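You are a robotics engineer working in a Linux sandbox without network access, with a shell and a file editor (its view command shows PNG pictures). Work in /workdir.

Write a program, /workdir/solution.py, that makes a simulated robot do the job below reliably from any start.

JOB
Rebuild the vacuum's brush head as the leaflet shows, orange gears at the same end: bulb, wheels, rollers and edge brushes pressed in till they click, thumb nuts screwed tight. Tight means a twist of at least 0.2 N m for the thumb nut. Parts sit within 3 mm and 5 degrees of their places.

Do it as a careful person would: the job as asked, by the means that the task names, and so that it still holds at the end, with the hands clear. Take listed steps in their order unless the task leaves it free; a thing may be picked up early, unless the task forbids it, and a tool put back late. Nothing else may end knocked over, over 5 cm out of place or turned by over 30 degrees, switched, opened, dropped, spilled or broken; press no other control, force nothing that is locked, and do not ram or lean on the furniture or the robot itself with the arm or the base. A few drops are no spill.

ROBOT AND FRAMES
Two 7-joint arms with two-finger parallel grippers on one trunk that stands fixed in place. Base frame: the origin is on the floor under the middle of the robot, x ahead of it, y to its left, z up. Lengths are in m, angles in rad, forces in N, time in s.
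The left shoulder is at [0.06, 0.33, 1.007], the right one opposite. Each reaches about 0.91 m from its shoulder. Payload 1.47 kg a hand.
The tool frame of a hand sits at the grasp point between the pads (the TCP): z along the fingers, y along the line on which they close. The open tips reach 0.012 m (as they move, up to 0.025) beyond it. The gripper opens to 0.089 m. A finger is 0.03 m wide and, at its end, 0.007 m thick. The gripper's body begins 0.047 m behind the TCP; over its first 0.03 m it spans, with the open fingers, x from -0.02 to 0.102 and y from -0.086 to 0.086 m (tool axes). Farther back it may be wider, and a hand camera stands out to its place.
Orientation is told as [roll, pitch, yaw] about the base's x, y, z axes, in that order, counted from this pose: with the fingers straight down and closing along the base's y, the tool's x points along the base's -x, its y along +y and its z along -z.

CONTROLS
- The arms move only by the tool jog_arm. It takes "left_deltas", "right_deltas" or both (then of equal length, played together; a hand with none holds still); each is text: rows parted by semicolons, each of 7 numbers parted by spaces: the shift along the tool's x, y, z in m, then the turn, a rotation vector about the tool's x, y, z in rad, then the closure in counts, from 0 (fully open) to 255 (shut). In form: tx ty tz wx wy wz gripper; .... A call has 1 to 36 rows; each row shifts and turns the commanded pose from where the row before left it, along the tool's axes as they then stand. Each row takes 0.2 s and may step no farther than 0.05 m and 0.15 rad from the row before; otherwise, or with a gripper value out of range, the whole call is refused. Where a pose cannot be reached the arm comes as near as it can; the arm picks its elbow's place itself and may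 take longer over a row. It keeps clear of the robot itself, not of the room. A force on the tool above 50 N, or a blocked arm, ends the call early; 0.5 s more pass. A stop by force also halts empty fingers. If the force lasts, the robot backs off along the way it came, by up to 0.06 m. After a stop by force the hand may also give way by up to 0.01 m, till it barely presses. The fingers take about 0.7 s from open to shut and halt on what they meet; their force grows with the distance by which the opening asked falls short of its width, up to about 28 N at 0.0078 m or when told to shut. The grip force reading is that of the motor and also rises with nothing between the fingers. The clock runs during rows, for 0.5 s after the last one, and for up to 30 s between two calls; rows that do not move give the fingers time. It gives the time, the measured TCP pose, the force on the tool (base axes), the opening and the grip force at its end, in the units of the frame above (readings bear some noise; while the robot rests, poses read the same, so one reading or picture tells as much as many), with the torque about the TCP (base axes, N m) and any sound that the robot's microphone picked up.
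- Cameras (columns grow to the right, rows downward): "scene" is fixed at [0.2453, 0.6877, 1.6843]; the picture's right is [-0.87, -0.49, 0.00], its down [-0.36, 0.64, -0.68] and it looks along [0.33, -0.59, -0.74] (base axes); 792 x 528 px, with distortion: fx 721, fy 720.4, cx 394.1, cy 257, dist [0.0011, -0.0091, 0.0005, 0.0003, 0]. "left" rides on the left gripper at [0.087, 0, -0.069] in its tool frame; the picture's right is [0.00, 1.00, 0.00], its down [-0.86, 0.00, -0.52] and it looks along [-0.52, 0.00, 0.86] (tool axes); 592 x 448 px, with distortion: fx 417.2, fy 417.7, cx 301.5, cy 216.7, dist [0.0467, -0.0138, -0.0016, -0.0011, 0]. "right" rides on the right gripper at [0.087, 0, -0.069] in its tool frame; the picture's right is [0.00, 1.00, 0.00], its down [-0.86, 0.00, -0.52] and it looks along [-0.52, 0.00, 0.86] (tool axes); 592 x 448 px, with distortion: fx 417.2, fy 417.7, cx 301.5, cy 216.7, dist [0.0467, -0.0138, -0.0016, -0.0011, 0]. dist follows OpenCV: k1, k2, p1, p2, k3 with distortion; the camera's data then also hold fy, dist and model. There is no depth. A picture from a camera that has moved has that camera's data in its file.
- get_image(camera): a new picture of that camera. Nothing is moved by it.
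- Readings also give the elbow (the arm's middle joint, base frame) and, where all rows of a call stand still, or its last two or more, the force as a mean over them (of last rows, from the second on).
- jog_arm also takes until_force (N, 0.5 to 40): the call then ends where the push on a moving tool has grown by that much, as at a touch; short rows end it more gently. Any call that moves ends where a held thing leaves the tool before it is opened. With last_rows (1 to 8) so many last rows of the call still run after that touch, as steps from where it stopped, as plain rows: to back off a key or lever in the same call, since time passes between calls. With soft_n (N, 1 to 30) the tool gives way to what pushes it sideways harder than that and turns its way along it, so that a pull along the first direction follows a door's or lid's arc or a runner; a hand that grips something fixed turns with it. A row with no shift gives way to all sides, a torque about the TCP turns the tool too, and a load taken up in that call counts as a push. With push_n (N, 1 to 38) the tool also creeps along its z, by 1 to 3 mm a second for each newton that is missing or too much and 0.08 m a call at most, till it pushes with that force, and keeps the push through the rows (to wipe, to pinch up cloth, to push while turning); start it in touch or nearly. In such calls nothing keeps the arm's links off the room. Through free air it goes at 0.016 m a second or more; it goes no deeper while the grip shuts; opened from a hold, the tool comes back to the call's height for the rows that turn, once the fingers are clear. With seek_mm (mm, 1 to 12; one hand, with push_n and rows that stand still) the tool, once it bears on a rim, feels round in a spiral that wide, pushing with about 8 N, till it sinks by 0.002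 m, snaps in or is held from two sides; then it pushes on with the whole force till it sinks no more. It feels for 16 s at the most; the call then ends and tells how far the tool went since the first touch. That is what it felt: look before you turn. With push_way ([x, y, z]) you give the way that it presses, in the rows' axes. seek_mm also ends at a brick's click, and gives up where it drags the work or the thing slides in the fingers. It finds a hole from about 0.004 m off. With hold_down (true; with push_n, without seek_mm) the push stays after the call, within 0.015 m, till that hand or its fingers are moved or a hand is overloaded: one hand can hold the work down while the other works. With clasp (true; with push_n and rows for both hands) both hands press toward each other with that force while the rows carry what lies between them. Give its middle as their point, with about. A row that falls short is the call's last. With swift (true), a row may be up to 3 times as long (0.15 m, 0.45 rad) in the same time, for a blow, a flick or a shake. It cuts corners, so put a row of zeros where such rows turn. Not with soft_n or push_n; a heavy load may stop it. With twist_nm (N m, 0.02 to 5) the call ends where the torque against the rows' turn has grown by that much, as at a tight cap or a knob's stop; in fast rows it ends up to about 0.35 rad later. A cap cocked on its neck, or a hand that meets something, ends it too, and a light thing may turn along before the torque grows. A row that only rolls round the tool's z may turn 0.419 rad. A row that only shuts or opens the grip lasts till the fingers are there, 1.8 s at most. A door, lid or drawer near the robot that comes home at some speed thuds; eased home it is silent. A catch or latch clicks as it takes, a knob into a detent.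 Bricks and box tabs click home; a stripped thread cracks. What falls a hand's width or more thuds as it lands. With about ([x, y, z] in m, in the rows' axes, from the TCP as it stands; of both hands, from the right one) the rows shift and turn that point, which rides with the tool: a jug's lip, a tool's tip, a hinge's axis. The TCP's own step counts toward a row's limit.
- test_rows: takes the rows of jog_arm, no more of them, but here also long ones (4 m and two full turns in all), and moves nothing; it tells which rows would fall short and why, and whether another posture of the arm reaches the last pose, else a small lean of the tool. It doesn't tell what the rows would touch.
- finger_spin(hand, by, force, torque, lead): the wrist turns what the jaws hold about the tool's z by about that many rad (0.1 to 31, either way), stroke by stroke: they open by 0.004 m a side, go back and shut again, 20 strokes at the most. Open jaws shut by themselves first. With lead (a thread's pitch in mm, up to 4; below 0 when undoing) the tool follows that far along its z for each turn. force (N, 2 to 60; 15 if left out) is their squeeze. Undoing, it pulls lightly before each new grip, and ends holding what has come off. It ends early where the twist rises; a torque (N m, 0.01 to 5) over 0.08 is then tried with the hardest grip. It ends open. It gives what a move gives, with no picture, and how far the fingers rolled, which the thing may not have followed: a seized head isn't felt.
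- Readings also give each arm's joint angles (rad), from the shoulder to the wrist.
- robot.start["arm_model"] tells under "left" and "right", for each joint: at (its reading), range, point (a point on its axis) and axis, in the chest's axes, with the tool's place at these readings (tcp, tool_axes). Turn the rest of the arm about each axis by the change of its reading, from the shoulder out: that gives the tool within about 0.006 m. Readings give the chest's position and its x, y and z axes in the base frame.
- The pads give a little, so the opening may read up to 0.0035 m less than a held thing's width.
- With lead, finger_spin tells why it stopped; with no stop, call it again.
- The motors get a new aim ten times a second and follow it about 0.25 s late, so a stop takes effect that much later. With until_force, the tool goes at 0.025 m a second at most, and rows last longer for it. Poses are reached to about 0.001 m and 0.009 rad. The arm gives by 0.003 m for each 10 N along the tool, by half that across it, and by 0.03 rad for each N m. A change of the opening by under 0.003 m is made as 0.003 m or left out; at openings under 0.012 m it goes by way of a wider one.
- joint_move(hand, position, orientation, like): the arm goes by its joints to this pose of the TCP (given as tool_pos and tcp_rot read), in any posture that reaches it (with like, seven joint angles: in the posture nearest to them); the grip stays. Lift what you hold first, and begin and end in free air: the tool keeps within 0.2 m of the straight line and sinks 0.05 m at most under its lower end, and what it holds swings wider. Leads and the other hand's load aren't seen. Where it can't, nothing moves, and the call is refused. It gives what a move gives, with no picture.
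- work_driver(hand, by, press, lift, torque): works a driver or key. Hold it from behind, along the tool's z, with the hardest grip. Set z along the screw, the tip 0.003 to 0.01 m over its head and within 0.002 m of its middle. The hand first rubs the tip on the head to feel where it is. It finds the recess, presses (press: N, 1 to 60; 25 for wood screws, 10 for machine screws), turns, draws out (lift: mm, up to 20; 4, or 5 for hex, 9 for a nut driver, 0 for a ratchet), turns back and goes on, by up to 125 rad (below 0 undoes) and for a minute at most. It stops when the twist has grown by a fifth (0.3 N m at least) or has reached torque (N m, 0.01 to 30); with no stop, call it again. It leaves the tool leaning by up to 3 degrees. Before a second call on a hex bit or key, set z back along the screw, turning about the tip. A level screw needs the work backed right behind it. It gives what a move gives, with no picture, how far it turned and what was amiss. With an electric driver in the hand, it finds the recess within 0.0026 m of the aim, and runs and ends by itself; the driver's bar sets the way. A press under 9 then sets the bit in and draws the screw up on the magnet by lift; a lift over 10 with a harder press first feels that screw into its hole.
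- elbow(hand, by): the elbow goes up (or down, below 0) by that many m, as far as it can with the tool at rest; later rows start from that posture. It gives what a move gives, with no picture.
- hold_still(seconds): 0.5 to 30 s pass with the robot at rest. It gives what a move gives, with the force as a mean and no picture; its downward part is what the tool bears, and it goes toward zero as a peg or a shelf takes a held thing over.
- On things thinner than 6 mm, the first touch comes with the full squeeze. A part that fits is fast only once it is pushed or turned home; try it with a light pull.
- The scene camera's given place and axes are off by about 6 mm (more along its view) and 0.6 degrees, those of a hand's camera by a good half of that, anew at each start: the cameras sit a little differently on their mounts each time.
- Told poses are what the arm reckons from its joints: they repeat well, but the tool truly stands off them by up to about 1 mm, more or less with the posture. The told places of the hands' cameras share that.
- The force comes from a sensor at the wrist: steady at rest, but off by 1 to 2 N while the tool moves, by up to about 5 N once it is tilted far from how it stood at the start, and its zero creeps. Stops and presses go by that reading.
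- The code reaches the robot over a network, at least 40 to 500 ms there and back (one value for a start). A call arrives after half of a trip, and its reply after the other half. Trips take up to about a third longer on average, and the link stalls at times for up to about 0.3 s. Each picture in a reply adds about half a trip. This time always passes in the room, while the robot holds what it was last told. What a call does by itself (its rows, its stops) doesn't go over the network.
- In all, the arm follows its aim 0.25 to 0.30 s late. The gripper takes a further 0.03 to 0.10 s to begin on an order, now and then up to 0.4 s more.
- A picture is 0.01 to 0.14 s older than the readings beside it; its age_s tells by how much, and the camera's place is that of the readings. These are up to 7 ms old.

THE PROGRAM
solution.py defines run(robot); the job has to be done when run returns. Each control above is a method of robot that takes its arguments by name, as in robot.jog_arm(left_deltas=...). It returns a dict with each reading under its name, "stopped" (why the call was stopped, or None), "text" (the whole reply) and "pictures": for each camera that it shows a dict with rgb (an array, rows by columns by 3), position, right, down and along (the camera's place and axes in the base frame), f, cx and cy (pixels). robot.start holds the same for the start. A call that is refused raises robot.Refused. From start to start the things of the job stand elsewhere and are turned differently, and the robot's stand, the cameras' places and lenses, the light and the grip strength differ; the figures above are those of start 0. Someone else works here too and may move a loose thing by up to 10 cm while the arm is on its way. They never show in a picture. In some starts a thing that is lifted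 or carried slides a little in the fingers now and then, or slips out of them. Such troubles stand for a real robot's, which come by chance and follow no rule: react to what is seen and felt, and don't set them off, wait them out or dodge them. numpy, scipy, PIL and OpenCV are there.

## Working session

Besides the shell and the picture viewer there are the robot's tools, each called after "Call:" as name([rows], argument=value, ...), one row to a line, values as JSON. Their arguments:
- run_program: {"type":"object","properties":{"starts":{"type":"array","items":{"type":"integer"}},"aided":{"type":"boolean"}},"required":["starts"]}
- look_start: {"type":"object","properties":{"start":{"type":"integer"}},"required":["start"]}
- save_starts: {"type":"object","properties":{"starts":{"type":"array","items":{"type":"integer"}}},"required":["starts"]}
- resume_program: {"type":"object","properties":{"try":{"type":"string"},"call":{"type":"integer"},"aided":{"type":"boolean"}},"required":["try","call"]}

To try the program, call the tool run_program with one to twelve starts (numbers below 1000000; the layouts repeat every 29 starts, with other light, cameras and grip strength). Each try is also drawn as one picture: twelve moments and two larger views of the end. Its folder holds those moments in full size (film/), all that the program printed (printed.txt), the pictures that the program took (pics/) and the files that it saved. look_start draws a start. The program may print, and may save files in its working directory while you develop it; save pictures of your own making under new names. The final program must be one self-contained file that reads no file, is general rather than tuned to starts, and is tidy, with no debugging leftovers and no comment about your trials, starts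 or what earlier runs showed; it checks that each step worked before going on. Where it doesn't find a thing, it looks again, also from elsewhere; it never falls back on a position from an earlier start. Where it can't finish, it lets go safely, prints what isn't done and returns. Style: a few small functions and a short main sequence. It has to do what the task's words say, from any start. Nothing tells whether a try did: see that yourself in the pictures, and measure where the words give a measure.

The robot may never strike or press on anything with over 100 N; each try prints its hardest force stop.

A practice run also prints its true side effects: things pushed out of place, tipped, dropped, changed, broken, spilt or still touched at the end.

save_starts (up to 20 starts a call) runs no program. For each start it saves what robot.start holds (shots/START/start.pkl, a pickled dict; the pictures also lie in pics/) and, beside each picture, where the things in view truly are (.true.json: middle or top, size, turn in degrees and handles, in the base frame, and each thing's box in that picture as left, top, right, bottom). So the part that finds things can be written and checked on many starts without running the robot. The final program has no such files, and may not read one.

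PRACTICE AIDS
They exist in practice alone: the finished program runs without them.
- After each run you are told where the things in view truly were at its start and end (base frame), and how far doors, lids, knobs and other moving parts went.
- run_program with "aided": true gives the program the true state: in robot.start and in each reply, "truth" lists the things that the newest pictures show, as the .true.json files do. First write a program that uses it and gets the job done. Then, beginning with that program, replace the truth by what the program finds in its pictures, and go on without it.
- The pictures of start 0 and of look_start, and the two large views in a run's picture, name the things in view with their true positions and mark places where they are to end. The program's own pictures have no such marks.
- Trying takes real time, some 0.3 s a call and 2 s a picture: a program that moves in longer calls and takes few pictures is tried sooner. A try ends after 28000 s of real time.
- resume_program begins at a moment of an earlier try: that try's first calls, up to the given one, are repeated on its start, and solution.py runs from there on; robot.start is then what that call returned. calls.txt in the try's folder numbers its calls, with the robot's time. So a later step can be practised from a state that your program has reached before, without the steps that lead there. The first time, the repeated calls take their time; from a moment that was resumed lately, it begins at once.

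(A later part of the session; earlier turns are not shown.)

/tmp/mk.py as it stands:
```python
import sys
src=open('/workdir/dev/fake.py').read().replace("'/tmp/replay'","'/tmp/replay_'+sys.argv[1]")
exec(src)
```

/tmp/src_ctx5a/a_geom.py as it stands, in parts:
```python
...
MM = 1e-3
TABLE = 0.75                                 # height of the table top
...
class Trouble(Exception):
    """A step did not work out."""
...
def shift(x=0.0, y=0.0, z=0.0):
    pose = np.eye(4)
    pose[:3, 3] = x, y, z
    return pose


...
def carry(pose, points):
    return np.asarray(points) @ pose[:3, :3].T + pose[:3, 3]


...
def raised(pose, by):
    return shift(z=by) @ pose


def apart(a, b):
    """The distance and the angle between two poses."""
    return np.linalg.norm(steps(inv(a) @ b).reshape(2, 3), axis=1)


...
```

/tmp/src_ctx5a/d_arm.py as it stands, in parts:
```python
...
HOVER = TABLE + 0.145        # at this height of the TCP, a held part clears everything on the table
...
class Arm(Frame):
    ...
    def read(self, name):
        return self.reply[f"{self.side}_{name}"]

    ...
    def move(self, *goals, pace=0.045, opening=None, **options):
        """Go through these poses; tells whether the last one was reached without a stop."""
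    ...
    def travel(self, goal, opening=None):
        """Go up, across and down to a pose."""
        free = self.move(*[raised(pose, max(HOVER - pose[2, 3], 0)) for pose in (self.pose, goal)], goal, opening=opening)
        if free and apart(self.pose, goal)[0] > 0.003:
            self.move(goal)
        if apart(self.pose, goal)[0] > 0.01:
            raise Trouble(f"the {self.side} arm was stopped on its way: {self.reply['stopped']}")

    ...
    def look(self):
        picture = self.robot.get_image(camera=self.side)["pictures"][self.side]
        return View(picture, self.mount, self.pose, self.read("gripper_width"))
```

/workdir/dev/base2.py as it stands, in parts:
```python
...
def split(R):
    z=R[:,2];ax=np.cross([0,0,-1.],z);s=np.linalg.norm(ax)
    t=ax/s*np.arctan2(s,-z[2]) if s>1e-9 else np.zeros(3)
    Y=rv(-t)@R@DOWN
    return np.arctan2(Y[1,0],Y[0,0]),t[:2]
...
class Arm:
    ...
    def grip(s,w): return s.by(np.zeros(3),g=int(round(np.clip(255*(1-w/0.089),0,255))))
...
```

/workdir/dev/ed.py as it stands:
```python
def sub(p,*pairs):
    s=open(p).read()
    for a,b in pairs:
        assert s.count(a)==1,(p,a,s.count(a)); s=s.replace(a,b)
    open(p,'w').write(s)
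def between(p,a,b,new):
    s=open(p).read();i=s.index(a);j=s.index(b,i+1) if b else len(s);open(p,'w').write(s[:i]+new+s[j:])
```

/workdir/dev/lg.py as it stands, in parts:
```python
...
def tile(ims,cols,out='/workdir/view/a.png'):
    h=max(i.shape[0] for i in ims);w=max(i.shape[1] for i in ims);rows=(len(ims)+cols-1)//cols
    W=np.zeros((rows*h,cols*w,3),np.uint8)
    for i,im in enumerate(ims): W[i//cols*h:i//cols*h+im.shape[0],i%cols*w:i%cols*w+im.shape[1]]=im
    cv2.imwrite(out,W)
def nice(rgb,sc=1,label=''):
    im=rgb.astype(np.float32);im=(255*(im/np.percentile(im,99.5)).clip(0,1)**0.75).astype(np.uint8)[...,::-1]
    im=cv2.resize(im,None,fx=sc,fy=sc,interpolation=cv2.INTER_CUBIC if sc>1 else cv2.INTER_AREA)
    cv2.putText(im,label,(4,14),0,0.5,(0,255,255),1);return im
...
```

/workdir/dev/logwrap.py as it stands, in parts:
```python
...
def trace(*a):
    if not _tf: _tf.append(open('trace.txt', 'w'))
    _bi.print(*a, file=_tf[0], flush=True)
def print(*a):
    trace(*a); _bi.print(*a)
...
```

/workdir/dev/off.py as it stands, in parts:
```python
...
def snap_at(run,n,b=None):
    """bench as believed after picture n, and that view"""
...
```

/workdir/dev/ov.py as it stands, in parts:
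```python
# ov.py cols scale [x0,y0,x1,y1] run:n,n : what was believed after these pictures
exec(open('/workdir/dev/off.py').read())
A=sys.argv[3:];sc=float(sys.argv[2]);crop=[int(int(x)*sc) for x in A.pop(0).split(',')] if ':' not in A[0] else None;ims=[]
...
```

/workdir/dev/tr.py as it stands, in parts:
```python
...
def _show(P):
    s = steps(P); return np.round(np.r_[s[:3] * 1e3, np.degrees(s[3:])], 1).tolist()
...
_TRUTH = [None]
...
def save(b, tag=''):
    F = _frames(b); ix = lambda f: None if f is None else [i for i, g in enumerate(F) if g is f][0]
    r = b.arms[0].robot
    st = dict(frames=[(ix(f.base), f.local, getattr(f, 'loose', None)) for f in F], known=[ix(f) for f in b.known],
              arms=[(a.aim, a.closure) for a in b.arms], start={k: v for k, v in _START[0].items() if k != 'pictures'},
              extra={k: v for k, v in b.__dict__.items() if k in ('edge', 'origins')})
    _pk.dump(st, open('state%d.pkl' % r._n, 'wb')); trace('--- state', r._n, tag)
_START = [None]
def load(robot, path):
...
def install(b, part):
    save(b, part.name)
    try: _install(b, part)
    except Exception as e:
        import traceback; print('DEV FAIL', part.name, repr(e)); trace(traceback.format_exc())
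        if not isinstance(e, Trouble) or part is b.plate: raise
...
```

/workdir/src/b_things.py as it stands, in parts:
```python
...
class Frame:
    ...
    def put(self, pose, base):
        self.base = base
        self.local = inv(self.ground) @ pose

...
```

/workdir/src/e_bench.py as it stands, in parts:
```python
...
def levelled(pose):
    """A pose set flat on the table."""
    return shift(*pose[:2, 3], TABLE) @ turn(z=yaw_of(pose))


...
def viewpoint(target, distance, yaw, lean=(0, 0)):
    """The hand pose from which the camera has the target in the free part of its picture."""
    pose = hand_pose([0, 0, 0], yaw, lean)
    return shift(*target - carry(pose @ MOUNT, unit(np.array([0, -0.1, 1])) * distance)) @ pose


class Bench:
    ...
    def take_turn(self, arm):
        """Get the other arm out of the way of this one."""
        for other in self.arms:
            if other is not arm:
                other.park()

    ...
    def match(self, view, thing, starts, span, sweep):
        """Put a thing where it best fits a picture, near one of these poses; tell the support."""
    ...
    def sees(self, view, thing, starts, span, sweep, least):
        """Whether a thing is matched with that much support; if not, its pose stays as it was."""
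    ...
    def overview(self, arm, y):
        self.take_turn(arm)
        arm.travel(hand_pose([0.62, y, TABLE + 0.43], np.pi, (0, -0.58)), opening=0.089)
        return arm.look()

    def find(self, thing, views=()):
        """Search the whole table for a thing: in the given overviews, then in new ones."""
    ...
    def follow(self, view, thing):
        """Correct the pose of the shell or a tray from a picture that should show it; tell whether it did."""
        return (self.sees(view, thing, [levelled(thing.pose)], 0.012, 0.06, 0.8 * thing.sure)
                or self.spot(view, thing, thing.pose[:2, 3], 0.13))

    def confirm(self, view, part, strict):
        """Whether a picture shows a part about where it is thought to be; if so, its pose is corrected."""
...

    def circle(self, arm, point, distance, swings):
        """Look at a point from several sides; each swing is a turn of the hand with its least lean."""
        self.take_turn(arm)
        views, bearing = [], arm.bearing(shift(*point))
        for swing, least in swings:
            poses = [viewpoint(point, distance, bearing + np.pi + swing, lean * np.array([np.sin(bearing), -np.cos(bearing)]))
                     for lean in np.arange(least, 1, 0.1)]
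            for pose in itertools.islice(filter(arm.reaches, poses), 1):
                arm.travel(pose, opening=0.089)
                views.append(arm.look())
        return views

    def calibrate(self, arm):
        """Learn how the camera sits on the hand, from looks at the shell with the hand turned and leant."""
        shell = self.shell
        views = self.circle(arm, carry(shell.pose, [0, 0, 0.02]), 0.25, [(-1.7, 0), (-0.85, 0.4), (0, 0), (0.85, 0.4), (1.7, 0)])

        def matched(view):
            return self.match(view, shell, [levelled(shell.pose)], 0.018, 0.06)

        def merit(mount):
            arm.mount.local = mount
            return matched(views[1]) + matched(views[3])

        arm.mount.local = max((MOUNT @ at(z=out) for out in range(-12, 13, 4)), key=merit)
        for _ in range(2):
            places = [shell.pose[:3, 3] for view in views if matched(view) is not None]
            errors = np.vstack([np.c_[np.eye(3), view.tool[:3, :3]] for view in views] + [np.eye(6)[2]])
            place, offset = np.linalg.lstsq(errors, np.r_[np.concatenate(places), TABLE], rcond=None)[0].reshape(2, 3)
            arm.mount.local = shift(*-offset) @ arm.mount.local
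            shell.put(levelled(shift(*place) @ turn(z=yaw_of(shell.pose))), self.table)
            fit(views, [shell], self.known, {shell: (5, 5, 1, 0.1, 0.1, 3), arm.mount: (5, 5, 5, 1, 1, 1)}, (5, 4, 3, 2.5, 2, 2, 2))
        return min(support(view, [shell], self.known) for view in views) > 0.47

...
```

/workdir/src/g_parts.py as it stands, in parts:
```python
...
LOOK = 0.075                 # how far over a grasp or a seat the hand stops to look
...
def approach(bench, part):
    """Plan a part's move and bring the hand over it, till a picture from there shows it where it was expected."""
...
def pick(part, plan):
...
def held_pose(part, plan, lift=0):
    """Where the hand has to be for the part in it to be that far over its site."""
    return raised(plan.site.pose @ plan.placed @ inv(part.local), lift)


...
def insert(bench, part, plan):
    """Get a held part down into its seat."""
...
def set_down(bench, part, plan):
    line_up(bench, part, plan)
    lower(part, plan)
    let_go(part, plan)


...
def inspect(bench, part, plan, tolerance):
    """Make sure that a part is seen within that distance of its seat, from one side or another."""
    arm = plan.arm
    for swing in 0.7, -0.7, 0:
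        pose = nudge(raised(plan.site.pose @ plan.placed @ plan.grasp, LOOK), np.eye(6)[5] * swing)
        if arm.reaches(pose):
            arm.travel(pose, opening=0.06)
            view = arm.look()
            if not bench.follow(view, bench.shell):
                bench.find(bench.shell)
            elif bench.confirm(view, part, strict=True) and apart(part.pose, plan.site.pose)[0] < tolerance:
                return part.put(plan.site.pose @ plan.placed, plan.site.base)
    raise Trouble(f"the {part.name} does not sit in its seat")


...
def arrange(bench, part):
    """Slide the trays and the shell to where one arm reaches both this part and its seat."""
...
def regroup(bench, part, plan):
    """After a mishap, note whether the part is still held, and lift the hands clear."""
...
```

View /workdir/view/a.png

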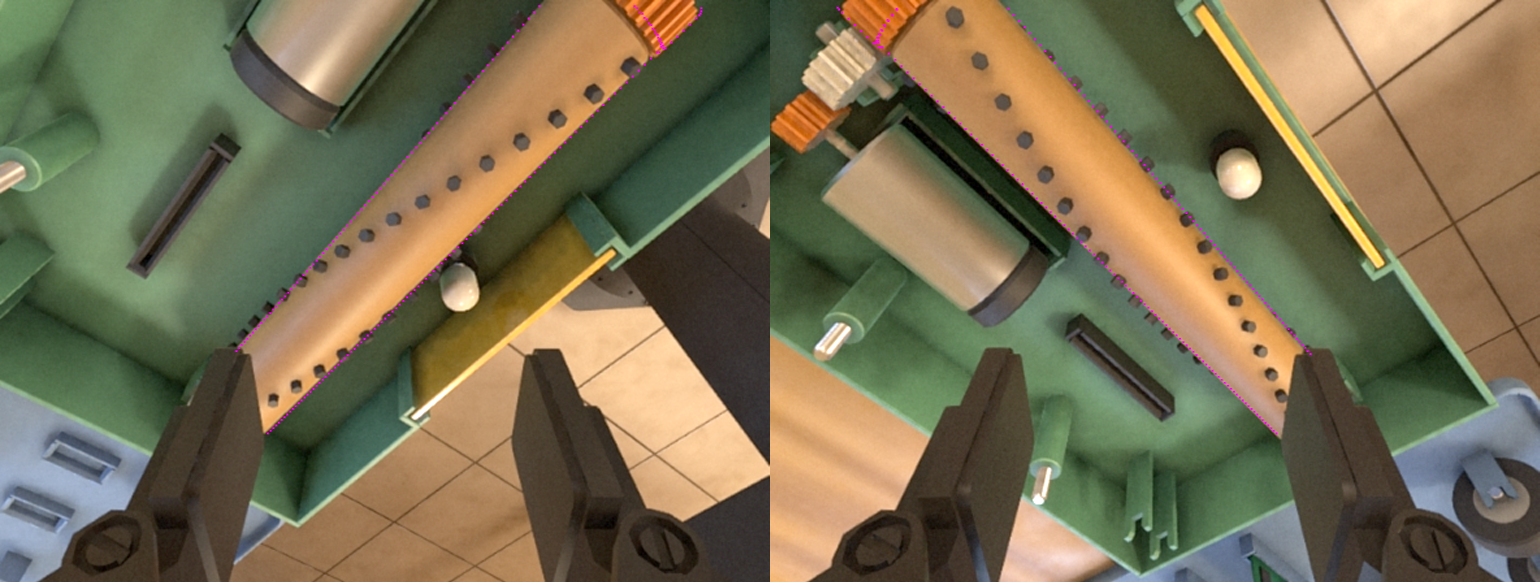

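```bash
cd /workdir && cat > /tmp/e1.py <<'EOF'
import sys;sys.path.insert(0,'/workdir/dev')
from ed import *
between('/workdir/src/e_bench.py','    def circle','    def calibrate','''    def circle(self, arm, point, distance, swings=(0, -1.3, 1.3), leans=(0, 0, 0)):
        """Views of a point from several sides: the hand is turned by each swing, and leant outward at least that much."""
        self.take_turn(arm)
        bearing = arm.bearing(shift(*point))
        for swing, least in zip(swings, leans):
            poses = [viewpoint(point, distance, bearing + np.pi + swing, lean * np.array([np.sin(bearing), -np.cos(bearing)]))
                     for lean in np.arange(least, 1, 0.1)]
            for pose in itertools.islice(filter(arm.reaches, poses), 1):
                arm.travel(pose, opening=0.089)
                yield arm.look()

''')
sub('/workdir/src/e_bench.py',("self.circle(arm, carry(shell.pose, [0, 0, 0.02]), 0.25, [(-1.7, 0), (-0.85, 0.4), (0, 0), (0.85, 0.4), (1.7, 0)])",
 "list(self.circle(arm, carry(shell.pose, [0, 0, 0.02]), 0.25, (-1.7, -0.85, 0, 0.85, 1.7), (0, 0.4, 0, 0.4, 0)))"))
between('/workdir/src/g_parts.py','''    arm = plan.arm
    for swing in 0.7''','''    raise Trouble(f"the {part.name} does not sit''','''    for view in bench.circle(plan.arm, plan.site.pose[:3, 3], 0.18 + part.shape.radius):
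        if not bench.follow(view, bench.shell):
            bench.find(bench.shell)
        elif bench.confirm(view, part, strict=True) and apart(part.pose, plan.site.pose)[0] < tolerance:
            return part.put(plan.site.pose @ plan.placed, plan.site.base)
''')
EOF
python3 /tmp/e1.py; cat > dev/ex12.py <<'EOF'
# drop data: let go of each part somewhere on its way, and look at where it lands
_inst2 = install
_RIGHT = []
def install(b, part):
    k = b.parts.index(part)
    if not _RIGHT: _RIGHT.append(b.shell.pose[1, 3] < -0.03); _RIGHT.append(np.random.default_rng(int(abs(b.shell.pose[0, 3]) * 1e6)))
    right, rng = _RIGHT
    if right and k == 10: return _inst2(b, part)
    if (k > 10) != right and k != 10: return
    save(b, part.name)
    try:
        arrange(b, part)
        for _ in range(3):
            plan = approach(b, part); pick(part, plan)
            if plan.site is part.seat: break
            set_down(b, part, plan)
        arm = plan.arm; over = held_pose(part, plan, LOOK); up = [raised(p, max(HOVER - p[2, 3], 0)) for p in (arm.pose, over)]
        path = arm.between(*up, 0.01); f = min(rng.uniform(0.0, 1.15), 0.999)
        arm.move(up[0], path[int(f * len(path))])
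        arm.move(opening=plan.grip.width * MM + 0.012)
        rel = part.pose; part.put(rel, b.table); part.loose = True; b.known.remove(part)
        trace('DROP', k, part.name, '%.2f' % f, _show(rel)); save(b, 'dropped')
        point = np.r_[rel[:2, 3], TABLE]
        for v in b.circle(arm, point, 0.34, (0,), (0.4,)): pass
        T = [t for t in _TRUTH[0] if part.name.split()[-1] in t['name'] and 'tray' not in t['name']]
        if T:
            t = min(T, key=lambda t: np.linalg.norm(t['centre'] - point)); trace('LANDED', t)
            if np.linalg.norm(t['centre'] - point) < 0.14: point = np.array(t['centre'])
        for v in b.circle(arm, point, 0.19 + part.shape.radius):
            for g in b.shell, *b.trays:
                if np.linalg.norm(g.pose[:3, 3] - point) < 0.2: b.sees(v, g, [levelled(g.pose)], 0.012, 0.06, 0.3)
    except Trouble as e:
        print('DEV FAIL', part.name, e); regroup(b, part, None if part.base not in b.arms else plan)
def put_trays_back(b, places):
    for arm, y in (b.arms[0], 0.33), (b.arms[0], 0.05), (b.arms[1], -0.3): b.overview(arm, y)
EOF
dev/build.sh dev/ex12.py && python3 /tmp/mk.py 018_start102 72; tail -5 /tmp/replay_018_start102/trace.txt | cut -c1-200; python3 - <<'EOF'
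import pickle,glob
for d in sorted(glob.glob('/workdir/shots/*'),key=lambda s:int(s.split('/')[-1]))[:29]:
    s=pickle.load(open(d+'/start.pkl','rb'))
    import json
    for f in glob.glob(d+'/pics/*scene.true.json'):
        T=json.load(open(f));T=T if isinstance(T,list) else T.get('things',T)
        print(d.split('/')[-1],[(t['centre'][:2],t['yaw']) for t in T if 'shell' in t['name']],end='; ')
EOF
```

```text
1396 solution.py
diverged at 70 jog_arm {'left_deltas': '-0.012205 0.009972 0.020815 0.001600 -0.036289 -0.098368 192;-0.012365 0.008796 0.021246 0.005156 -0.035956 -0.098368 192;-0.012405 0.007687 0.021650 0.008661 -0.035276 -0.098368 192;
    match drive tray span 0.012 -> 0.48 [628.4, 362.9, -0.5, -0.1, -0.0, -90.1]
    confirm circuit board True 0.68 seat 182.2
    locate circuit board local [72.5, 10.1, 23.0, 0.1, 0.0, 0.1] true [0.6, 0.6, 0.4] yaw -90.0 tilt 0
  #69 t183 jog_a L  [619.2, 449.4, 431.4] [-0.1, 33.3, 179.8] F [-0.1, 0.4, -0.1] T [-0.04, -0.03, -0.04] w88.8 f0   
diverged at 70 jog_arm {'left_deltas': '-0.012205 0.009972 0.020815 0.001600 -0.036289 -0.098368 192;-0.012365 0.008796 0.021246 0.005156 -0.035956 -0.098368 192;-0.012405 0.007687 0.021650 0.008661 -
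0 [([0.698, -0.045], -89.0)]; 1 [([0.674, 0.095], -90.0)]; 2 [([0.684, 0.01], 19.0)]; 3 [([0.741, 0.117], -6.0)]; 4 [([0.677, -0.093], -75.0)]; 5 [([0.691, -0.105], 15.0)]; 6 [([0.717, -0.052], -85.0)]; 7 [([0.679, 0.099], -93.0)]; 8 [([0.676, -0.025], 167.0)]; 9 [([0.671, 0.037], 173.0)]; 10 [([0.682, -0.023], -10.0)]; 11 [([0.695, 0.058], 93.0)]; 12 [([0.731, 0.099], 1.0)]; 13 [([0.714, 0.101], -82.0)]; 14 [([0.704, 0.057], -5.0)]; 15 [([0.616, 0.002], -82.0)]; 16 [([0.695, 0.14], -169.0)]; 17 [([0.674, -0.016], 159.0)]; 18 [([0.683, 0.08], 163.0)]; 19 [([0.695, 0.012], -88.0)]; 20 [([0.669, -0.069], -165.0)]; 21 [([0.699, 0.109], -85.0)]; 22 [([0.717, 0.038], -90.0)]; 23 [([0.703, 0.011], -23.0)]; 24 [([0.703, -0.079], -90.0)]; 25 [([0.695, -0.062], -167.0)]; 26 [([0.696, 0.02], -162.0)]; 27 [([0.723, -0.099], -84.0)]; 28 [([0.714, 0.075], 179.0)]; 
```

Call:
run_program(starts=[121,124,127,137], aided=true)

```text
start 121: the program ran to its end; ended at 487 s after 209 calls; force stops 0; side effects: bh nut0 on the floor; picture: runs/019_start121/film.png
truly, at the start (base frame, m): brush head shell middle [0.691, -0.105, 0.78], turned 15.0 degrees; brush roll middle [0.697, 0.314, 0.778], turned 1.0 degrees; brush motor middle [0.827, 0.183, 0.772], turned -89.0 degrees; idler gear middle [0.633, 0.251, 0.773], turned -89.0 degrees; circuit board middle [0.709, 0.157, 0.773], turned -89.0 degrees; headlamp lens middle [0.761, 0.183, 0.774], turned -89.0 degrees; sole plate middle [0.758, -0.422, 0.771], turned -94.0 degrees; squeegee strip middle [0.628, -0.413, 0.764], turned -94.0 degrees; bearing block middle [0.644, 0.191, 0.774], turned -89.0 degrees; bearing block middle [0.645, 0.136, 0.774], turned -89.0 degrees; headlamp bulb middle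 [0.698, 0.247, 0.77], turned -89.0 degrees; rear wheel middle [0.574, 0.225, 0.779], turned -89.0 degrees; front roller middle [0.628, -0.308, 0.766], turned -94.0 degrees; edge brush middle [0.584, -0.331, 0.76], turned 96.0 degrees; thumb nut middle [0.577, -0.38, 0.76], turned -94.0 degrees; rear wheel middle [0.575, 0.15, 0.779], turned -89.0 degrees
truly, at the end (base frame, m): brush head shell middle [0.566, -0.07, 0.78], turned -90.0 degrees; brush motor middle [0.757, 0.313, 0.772], turned -91.0 degrees; idler gear middle [0.565, 0.387, 0.773], turned -91.0 degrees; circuit board middle [0.638, 0.291, 0.773], turned -91.0 degrees; headlamp lens middle [0.69, 0.315, 0.774], turned -91.0 degrees; sole plate middle [0.565, -0.069, 0.803], turned -89.0 degrees; squeegee strip middle [0.586, -0.132, 0.81], turned 66.0 degrees; bearing block middle [0.573, 0.326, 0.774], turned -91.0 degrees; bearing block middle [0.573, 0.271, 0.774], turned -91.0 degrees; headlamp bulb middle [0.629, 0.381, 0.77], turned -91.0 degrees; rear wheel middle [0.504, 0.362, 0.779], turned -91.0 degrees; front roller middle [0.528, -0.35, 0.762], turned -47.0 degrees; edge brush middle [0.54, -0.248, 0.761], turned -124.0 degrees; thumb nut middle [0.473, 0.188, 0.006], turned -71.0 degrees; front roller middle [0.511, -0.254, 0.758], turned -6.0 degrees; edge brush middle [0.534, -0.499, 0.76], turned -56.0 degrees
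DEV FAIL edge brush no hand can take the edge brush to its place
The brush head is rebuilt.

start 124: the program ran to its end; ended at 619 s after 265 calls; force stops 0; side effects: bh bulb on the floor; picture: runs/019_start124/film.png
truly, at the start (base frame, m): brush head shell middle [0.676, -0.025, 0.78], turned 167.0 degrees; brush roll middle [0.681, 0.363, 0.778], turned 4.0 degrees; brush motor middle [0.819, 0.239, 0.772], turned -86.0 degrees; idler gear middle [0.621, 0.296, 0.773], turned -86.0 degrees; circuit board middle [0.702, 0.207, 0.773], turned -86.0 degrees; headlamp lens middle [0.752, 0.235, 0.774], turned -86.0 degrees; sole plate middle [0.748, -0.38, 0.771], turned -90.0 degrees; squeegee strip middle [0.618, -0.38, 0.764], turned -90.0 degrees; bearing block middle [0.635, 0.237, 0.774], turned -86.0 degrees; bearing block middle [0.639, 0.182, 0.774], turned -86.0 degrees; headlamp bulb middle [0.686, 0.296, 0.77], turned -86.0 degrees; rear wheel middle [0.563, 0.267, 0.779], turned -86.0 degrees; front roller middle [0.61, -0.275, 0.766], turned -90.0 degrees; edge brush middle [0.56, -0.285, 0.763], turned 0.0 degrees; thumb nut middle [0.551, -0.34, 0.76], turned -17.0 degrees; rear wheel middle [0.569, 0.192, 0.779], turned -86.0 degrees
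truly, at the end (base frame, m): brush head shell middle [0.567, -0.069, 0.78], turned -90.0 degrees; brush roll middle [0.565, -0.019, 0.788], turned -42.0 degrees; brush motor middle [0.744, 0.216, 0.768], turned 0.0 degrees; idler gear middle [0.492, -0.176, 0.766], turned 89.0 degrees; circuit board middle [0.607, 0.289, 0.758], turned -89.0 degrees; headlamp lens middle [0.602, 0.251, 0.766], turned -155.0 degrees; sole plate middle [0.673, -0.237, 0.795], turned -95.0 degrees; squeegee strip middle [0.605, -0.384, 0.764], turned -90.0 degrees; bearing block middle [0.542, 0.296, 0.76], turned 49.0 degrees; bearing block middle [0.723, 0.267, 0.76], turned -135.0 degrees; rear wheel middle [0.623, 0.007, 0.767], turned 7.0 degrees; edge brush middle [0.546, -0.289, 0.763], turned 0.0 degrees; thumb nut middle [0.538, -0.344, 0.76], turned -16.0 degrees; rear wheel middle [0.568, -0.123, 0.775], turned -180.0 degrees; front roller middle [0.598, -0.489, 0.766], turned -90.0 degrees; edge brush middle [0.552, -0.464, 0.76], turned -39.0 degrees
The brush head is rebuilt.

start 127: the program ran to its end; ended at 762 s after 278 calls; force stops 0; side effects: none; picture: runs/019_start127/film.png
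truly, at the start (base frame, m): brush head shell middle [0.695, 0.058, 0.78], turned 93.0 degrees; brush roll middle [0.69, 0.442, 0.778], turned 0.0 degrees; brush motor middle [0.819, 0.309, 0.772], turned -90.0 degrees; idler gear middle [0.626, 0.38, 0.773], turned -90.0 degrees; circuit board middle [0.7, 0.285, 0.773], turned -90.0 degrees; headlamp lens middle [0.752, 0.31, 0.774], turned -90.0 degrees; sole plate middle [0.748, -0.28, 0.771], turned -90.0 degrees; squeegee strip middle [0.618, -0.28, 0.764], turned -90.0 degrees; bearing block middle [0.635, 0.32, 0.774], turned -90.0 degrees; bearing block middle [0.635, 0.265, 0.774], turned -90.0 degrees; headlamp bulb middle [0.69, 0.375, 0.77], turned -90.0 degrees; rear wheel middle [0.566, 0.355, 0.779], turned -90.0 degrees; front roller middle [0.61, -0.175, 0.766], turned -90.0 degrees; edge brush middle [0.56, -0.185, 0.763], turned 0.0 degrees; thumb nut middle [0.565, -0.25, 0.76], turned -90.0 degrees; rear wheel middle [0.566, 0.28, 0.779], turned -90.0 degrees
truly, at the end (base frame, m): brush head shell middle [0.563, -0.069, 0.78], turned -90.0 degrees; brush roll middle [0.623, 0.431, 0.772], turned -2.0 degrees; brush motor middle [0.724, 0.246, 0.778], turned -95.0 degrees; idler gear middle [0.537, 0.358, 0.766], turned 151.0 degrees; headlamp lens middle [0.601, 0.027, 0.77], turned -20.0 degrees; sole plate middle [0.575, -0.085, 0.812], turned -87.0 degrees; squeegee strip middle [0.604, -0.385, 0.764], turned -90.0 degrees; bearing block middle [0.574, 0.308, 0.764], turned 90.0 degrees; bearing block middle [0.495, -0.228, 0.763], turned 114.0 degrees; headlamp bulb middle [0.535, 0.022, 0.761], turned 176.0 degrees; rear wheel middle [0.631, 0.046, 0.793], turned -90.0 degrees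; front roller middle [0.596, -0.28, 0.766], turned -90.0 degrees; edge brush middle [0.546, -0.291, 0.763], turned 0.0 degrees; thumb nut middle [0.551, -0.356, 0.76], turned -90.0 degrees; rear wheel middle [0.561, -0.031, 0.777], turned -175.0 degrees; front roller middle [0.597, -0.49, 0.766], turned -90.0 degrees
DEV FAIL bearing block the bearing block is never where it was last seen
The brush head is rebuilt.

start 137: the program ran to its end; ended at 593 s after 263 calls; force stops 0; side effects: none; picture: runs/019_start137/film.png
truly, at the start (base frame, m): brush head shell middle [0.699, 0.109, 0.78], turned -85.0 degrees; brush roll middle [0.71, 0.501, 0.778], turned 1.0 degrees; brush motor middle [0.841, 0.37, 0.772], turned -89.0 degrees; idler gear middle [0.647, 0.438, 0.773], turned -89.0 degrees; circuit board middle [0.723, 0.344, 0.773], turned -89.0 degrees; headlamp lens middle [0.774, 0.37, 0.774], turned -89.0 degrees; sole plate middle [0.75, -0.239, 0.771], turned -93.0 degrees; squeegee strip middle [0.62, -0.232, 0.764], turned -93.0 degrees; bearing block middle [0.657, 0.378, 0.774], turned -89.0 degrees; bearing block middle [0.658, 0.323, 0.774], turned -89.0 degrees; headlamp bulb middle [0.711, 0.434, 0.77], turned -89.0 degrees; rear wheel middle [0.587, 0.412, 0.779], turned -89.0 degrees; front roller middle [0.619, -0.127, 0.766], turned -93.0 degrees; edge brush middle [0.568, -0.134, 0.763], turned -3.0 degrees; thumb nut middle [0.555, -0.18, 0.76], turned 14.0 degrees; rear wheel middle [0.588, 0.337, 0.779], turned -89.0 degrees
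truly, at the end (base frame, m): brush head shell middle [0.567, -0.07, 0.78], turned -90.0 degrees; brush roll middle [0.537, -0.008, 0.799], turned -59.0 degrees; brush motor middle [0.93, 0.248, 0.768], turned -96.0 degrees; idler gear middle [0.587, 0.051, 0.766], turned 37.0 degrees; circuit board middle [0.532, 0.004, 0.757], turned 63.0 degrees; headlamp lens middle [0.598, 0.368, 0.765], turned -48.0 degrees; sole plate middle [0.568, -0.073, 0.82], turned -89.0 degrees; squeegee strip middle [0.603, -0.386, 0.764], turned -90.0 degrees; bearing block middle [0.533, 0.021, 0.77], turned -90.0 degrees; bearing block middle [0.524, -0.05, 0.774], turned -83.0 degrees; headlamp bulb middle [0.592, 0.339, 0.761], turned 78.0 degrees; rear wheel middle [0.542, 0.342, 0.777], turned -90.0 degrees; front roller middle [0.596, -0.281, 0.766], turned -90.0 degrees; edge brush middle [0.545, -0.291, 0.763], turned 0.0 degrees; thumb nut middle [0.535, -0.338, 0.76], turned 18.0 degrees; rear wheel middle [0.538, 0.244, 0.773], turned -132.0 degrees
The brush head is rebuilt.
```

```bash
cd /workdir; cat > /tmp/t14.py <<'EOF'
exec(open('/workdir/dev/off.py').read())
import re
D=[]
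for run in sorted(glob.glob('/workdir/runs/019*')):
    run=run.split('/')[-1];cur=None
    for l in open(f'/workdir/runs/{run}/trace.txt'):
        m=re.match(r'DROP (\d+) (.*) (\d\.\d\d) (\[.*\])',l)
        if m: cur=dict(run=run,k=int(m[1]),name=m[2],f=float(m[3]),rel=eval(m[4]),pics=[],true=None);D.append(cur)
        if l.startswith('LANDED'): cur['true']=eval(l[7:])
        if l.startswith('--- state'):
            if 'dropped' in l: cur['state']=int(l.split()[2])
            else: cur=None
        m=re.match(r'  #(\d+) pic',l)
        if m and cur and len(cur['pics'])<4: cur['pics'].append(int(m[1]))
pickle.dump(D,open('/workdir/dev/drops.pkl','wb'))
ims=[]
for i,d in enumerate(D):
    t=d['true'];print(i,d['run'][-3:],d['name'],d['f'],'rel',np.round(d['rel'][:3]).astype(int).tolist(),t and (np.round((np.array(t['centre'])*1e3-[*d['rel'][:2],750])).astype(int).tolist(),t['yaw'],t['tilt']),d['pics'])
    b,v=snap_at(d['run'],d['pics'][1]);im=nice(v.rgb,0.5,'%d %s'%(i,d['name']));ims.append(im[:200,20:276].copy());cv2.putText(ims[-1],'%d %s'%(i,d['name']),(4,190),0,0.5,(0,255,255),1)
tile(ims,7)
EOF
python3 /tmp/t14.py
```

```text
0 121 thumb nut 0.28 rel [579, -304, 876] ([-106, 492, -744], -71.0, 0) [90, 92, 94, 96]
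1 121 thumb nut 0.81 rel [622, -96, 878] ([-149, 284, -744], -71.0, 0) [106, 108, 110, 112]
2 121 front roller 0.95 rel [496, -165, 882] ([102, -147, 16], -90.0, 11) [122, 124, 126, 128]
3 121 front roller 0.31 rel [563, -210, 876] ([-35, -140, 12], -47.0, 64) [138, 140, 142, 144]
4 121 squeegee 0.82 rel [574, -128, 880] ([12, -4, 60], 66.0, 98) [154, 156, 158, 160]
5 121 edge brush 0.51 rel [597, -284, 875] ([-57, 36, 11], -124.0, 90) [190, 192, 194, 196]
6 124 circuit board 0.1 rel [635, 272, 872] ([-28, 18, 8], -88.0, 81) [75, 77, 79, 81]
7 124 bulb 1.0 rel [507, 60, 873] ([-31, 56, -743], -164.0, 91) [91, 93, 95, 97]
8 124 idler gear 0.86 rel [575, 8, 876] ([-60, -14, 16], 11.0, 117) [107, 109, 111, 113]
9 124 bearing block 0.18 rel [567, 204, 867] ([7, 123, 24], -90.0, 0) [123, 125, 127, 129]
10 124 bearing block 0.46 rel [561, 256, 867] ([5, 11, 23], -173.0, 90) [139, 141, 143, 145]
11 124 motor 0.59 rel [664, 134, 877] ([80, 82, 18], 0.0, 105) [157, 159, 161, 163]
12 124 lens 0.36 rel [616, 223, 866] ([-14, 28, 16], -154.0, 92) [173, 175, 177, 179]
13 124 brush roll 0.82 rel [558, 127, 878] ([17, -17, 38], -42.0, 46) [189, 191, 193, 195]
14 124 rear wheel 0.58 rel [587, 84, 864] ([-8, -87, 25], -179.0, 109) [205, 207, 209, 211]
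15 124 rear wheel 0.95 rel [635, 184, 866] ([-6, -50, 17], 1.0, 108) [221, 223, 225, 227]
16 124 sole plate 0.47 rel [656, -235, 867] ([17, -2, 45], -95.0, 12) [249, 251, 253, 255]
17 127 circuit board 0.85 rel [608, 127, 871] ([34, -101, 35], 26.0, 123) [76, 78, 80, 82]
18 127 bulb 0.66 rel [547, 170, 872] ([1, -19, 11], 177.0, 91) [92, 94, 96, 98]
19 127 idler gear 0.04 rel [566, 368, 875] ([-30, -10, 16], 155.0, 62) [108, 110, 112, 114]
20 127 bearing block 1.0 rel [541, -59, 868] ([-45, -161, 13], 126.0, 90) [124, 126, 128, 130]
21 127 motor 0.23 rel [718, 248, 877] ([7, -2, 28], -95.0, 34) [170, 172, 174, 176]
22 127 lens 0.58 rel [570, 166, 867] ([58, -13, 46], 1.0, 151) [186, 188, 190, 192]
23 127 brush roll 0.1 rel [621, 413, 876] ([2, 18, 22], -2.0, 52) [202, 204, 206, 208]
24 127 rear wheel 0.45 rel [569, 125, 864] ([1, 0, 27], -176.0, 11) [218, 220, 222, 224]
25 127 rear wheel 1.0 rel [642, 173, 869] ([-2, 1, 43], -90.0, 29) [234, 236, 238, 240]
26 127 sole plate 0.9 rel [576, -96, 869] ([-1, 11, 62], -87.0, 8) [261, 263, 265, 267]
27 137 circuit board 1.0 rel [608, 111, 874] ([-69, 23, 7], 64.0, 90) [76, 78, 80, 82]
28 137 bulb 0.25 rel [595, 330, 872] ([6, 30, 11], -88.0, 91) [92, 94, 96, 98]
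29 137 idler gear 0.74 rel [575, 78, 876] ([3, 48, 19], -104.0, 155) [108, 110, 112, 114]
30 137 bearing block 0.6 rel [557, 88, 867] ([-1, 0, 24], -86.0, 0) [124, 126, 128, 130]
31 137 bearing block 0.94 rel [544, 188, 867] ([-2, -34, 21], -90.0, 110) [140, 142, 144, 146]
32 137 motor 0.46 rel [686, 203, 876] ([244, 45, 18], -96.0, 131) [156, 158, 160, 162]
33 137 lens 0.0 rel [685, 359, 866] ([-87, 10, 15], -48.0, 86) [172, 174, 176, 178]
34 137 brush roll 0.76 rel [561, 162, 878] ([-23, -41, 50], -56.0, 62) [188, 190, 192, 194]
35 137 rear wheel 0.23 rel [538, 244, 862] ([0, 0, 23], -132.0, 11) [204, 206, 208, 210]
36 137 rear wheel 0.28 rel [542, 342, 863] ([0, 0, 27], -90.0, 11) [220, 222, 224, 226]
37 137 sole plate 0.98 rel [568, -69, 868] ([0, -4, 70], -89.0, 7) [247, 249, 251, 253]
```

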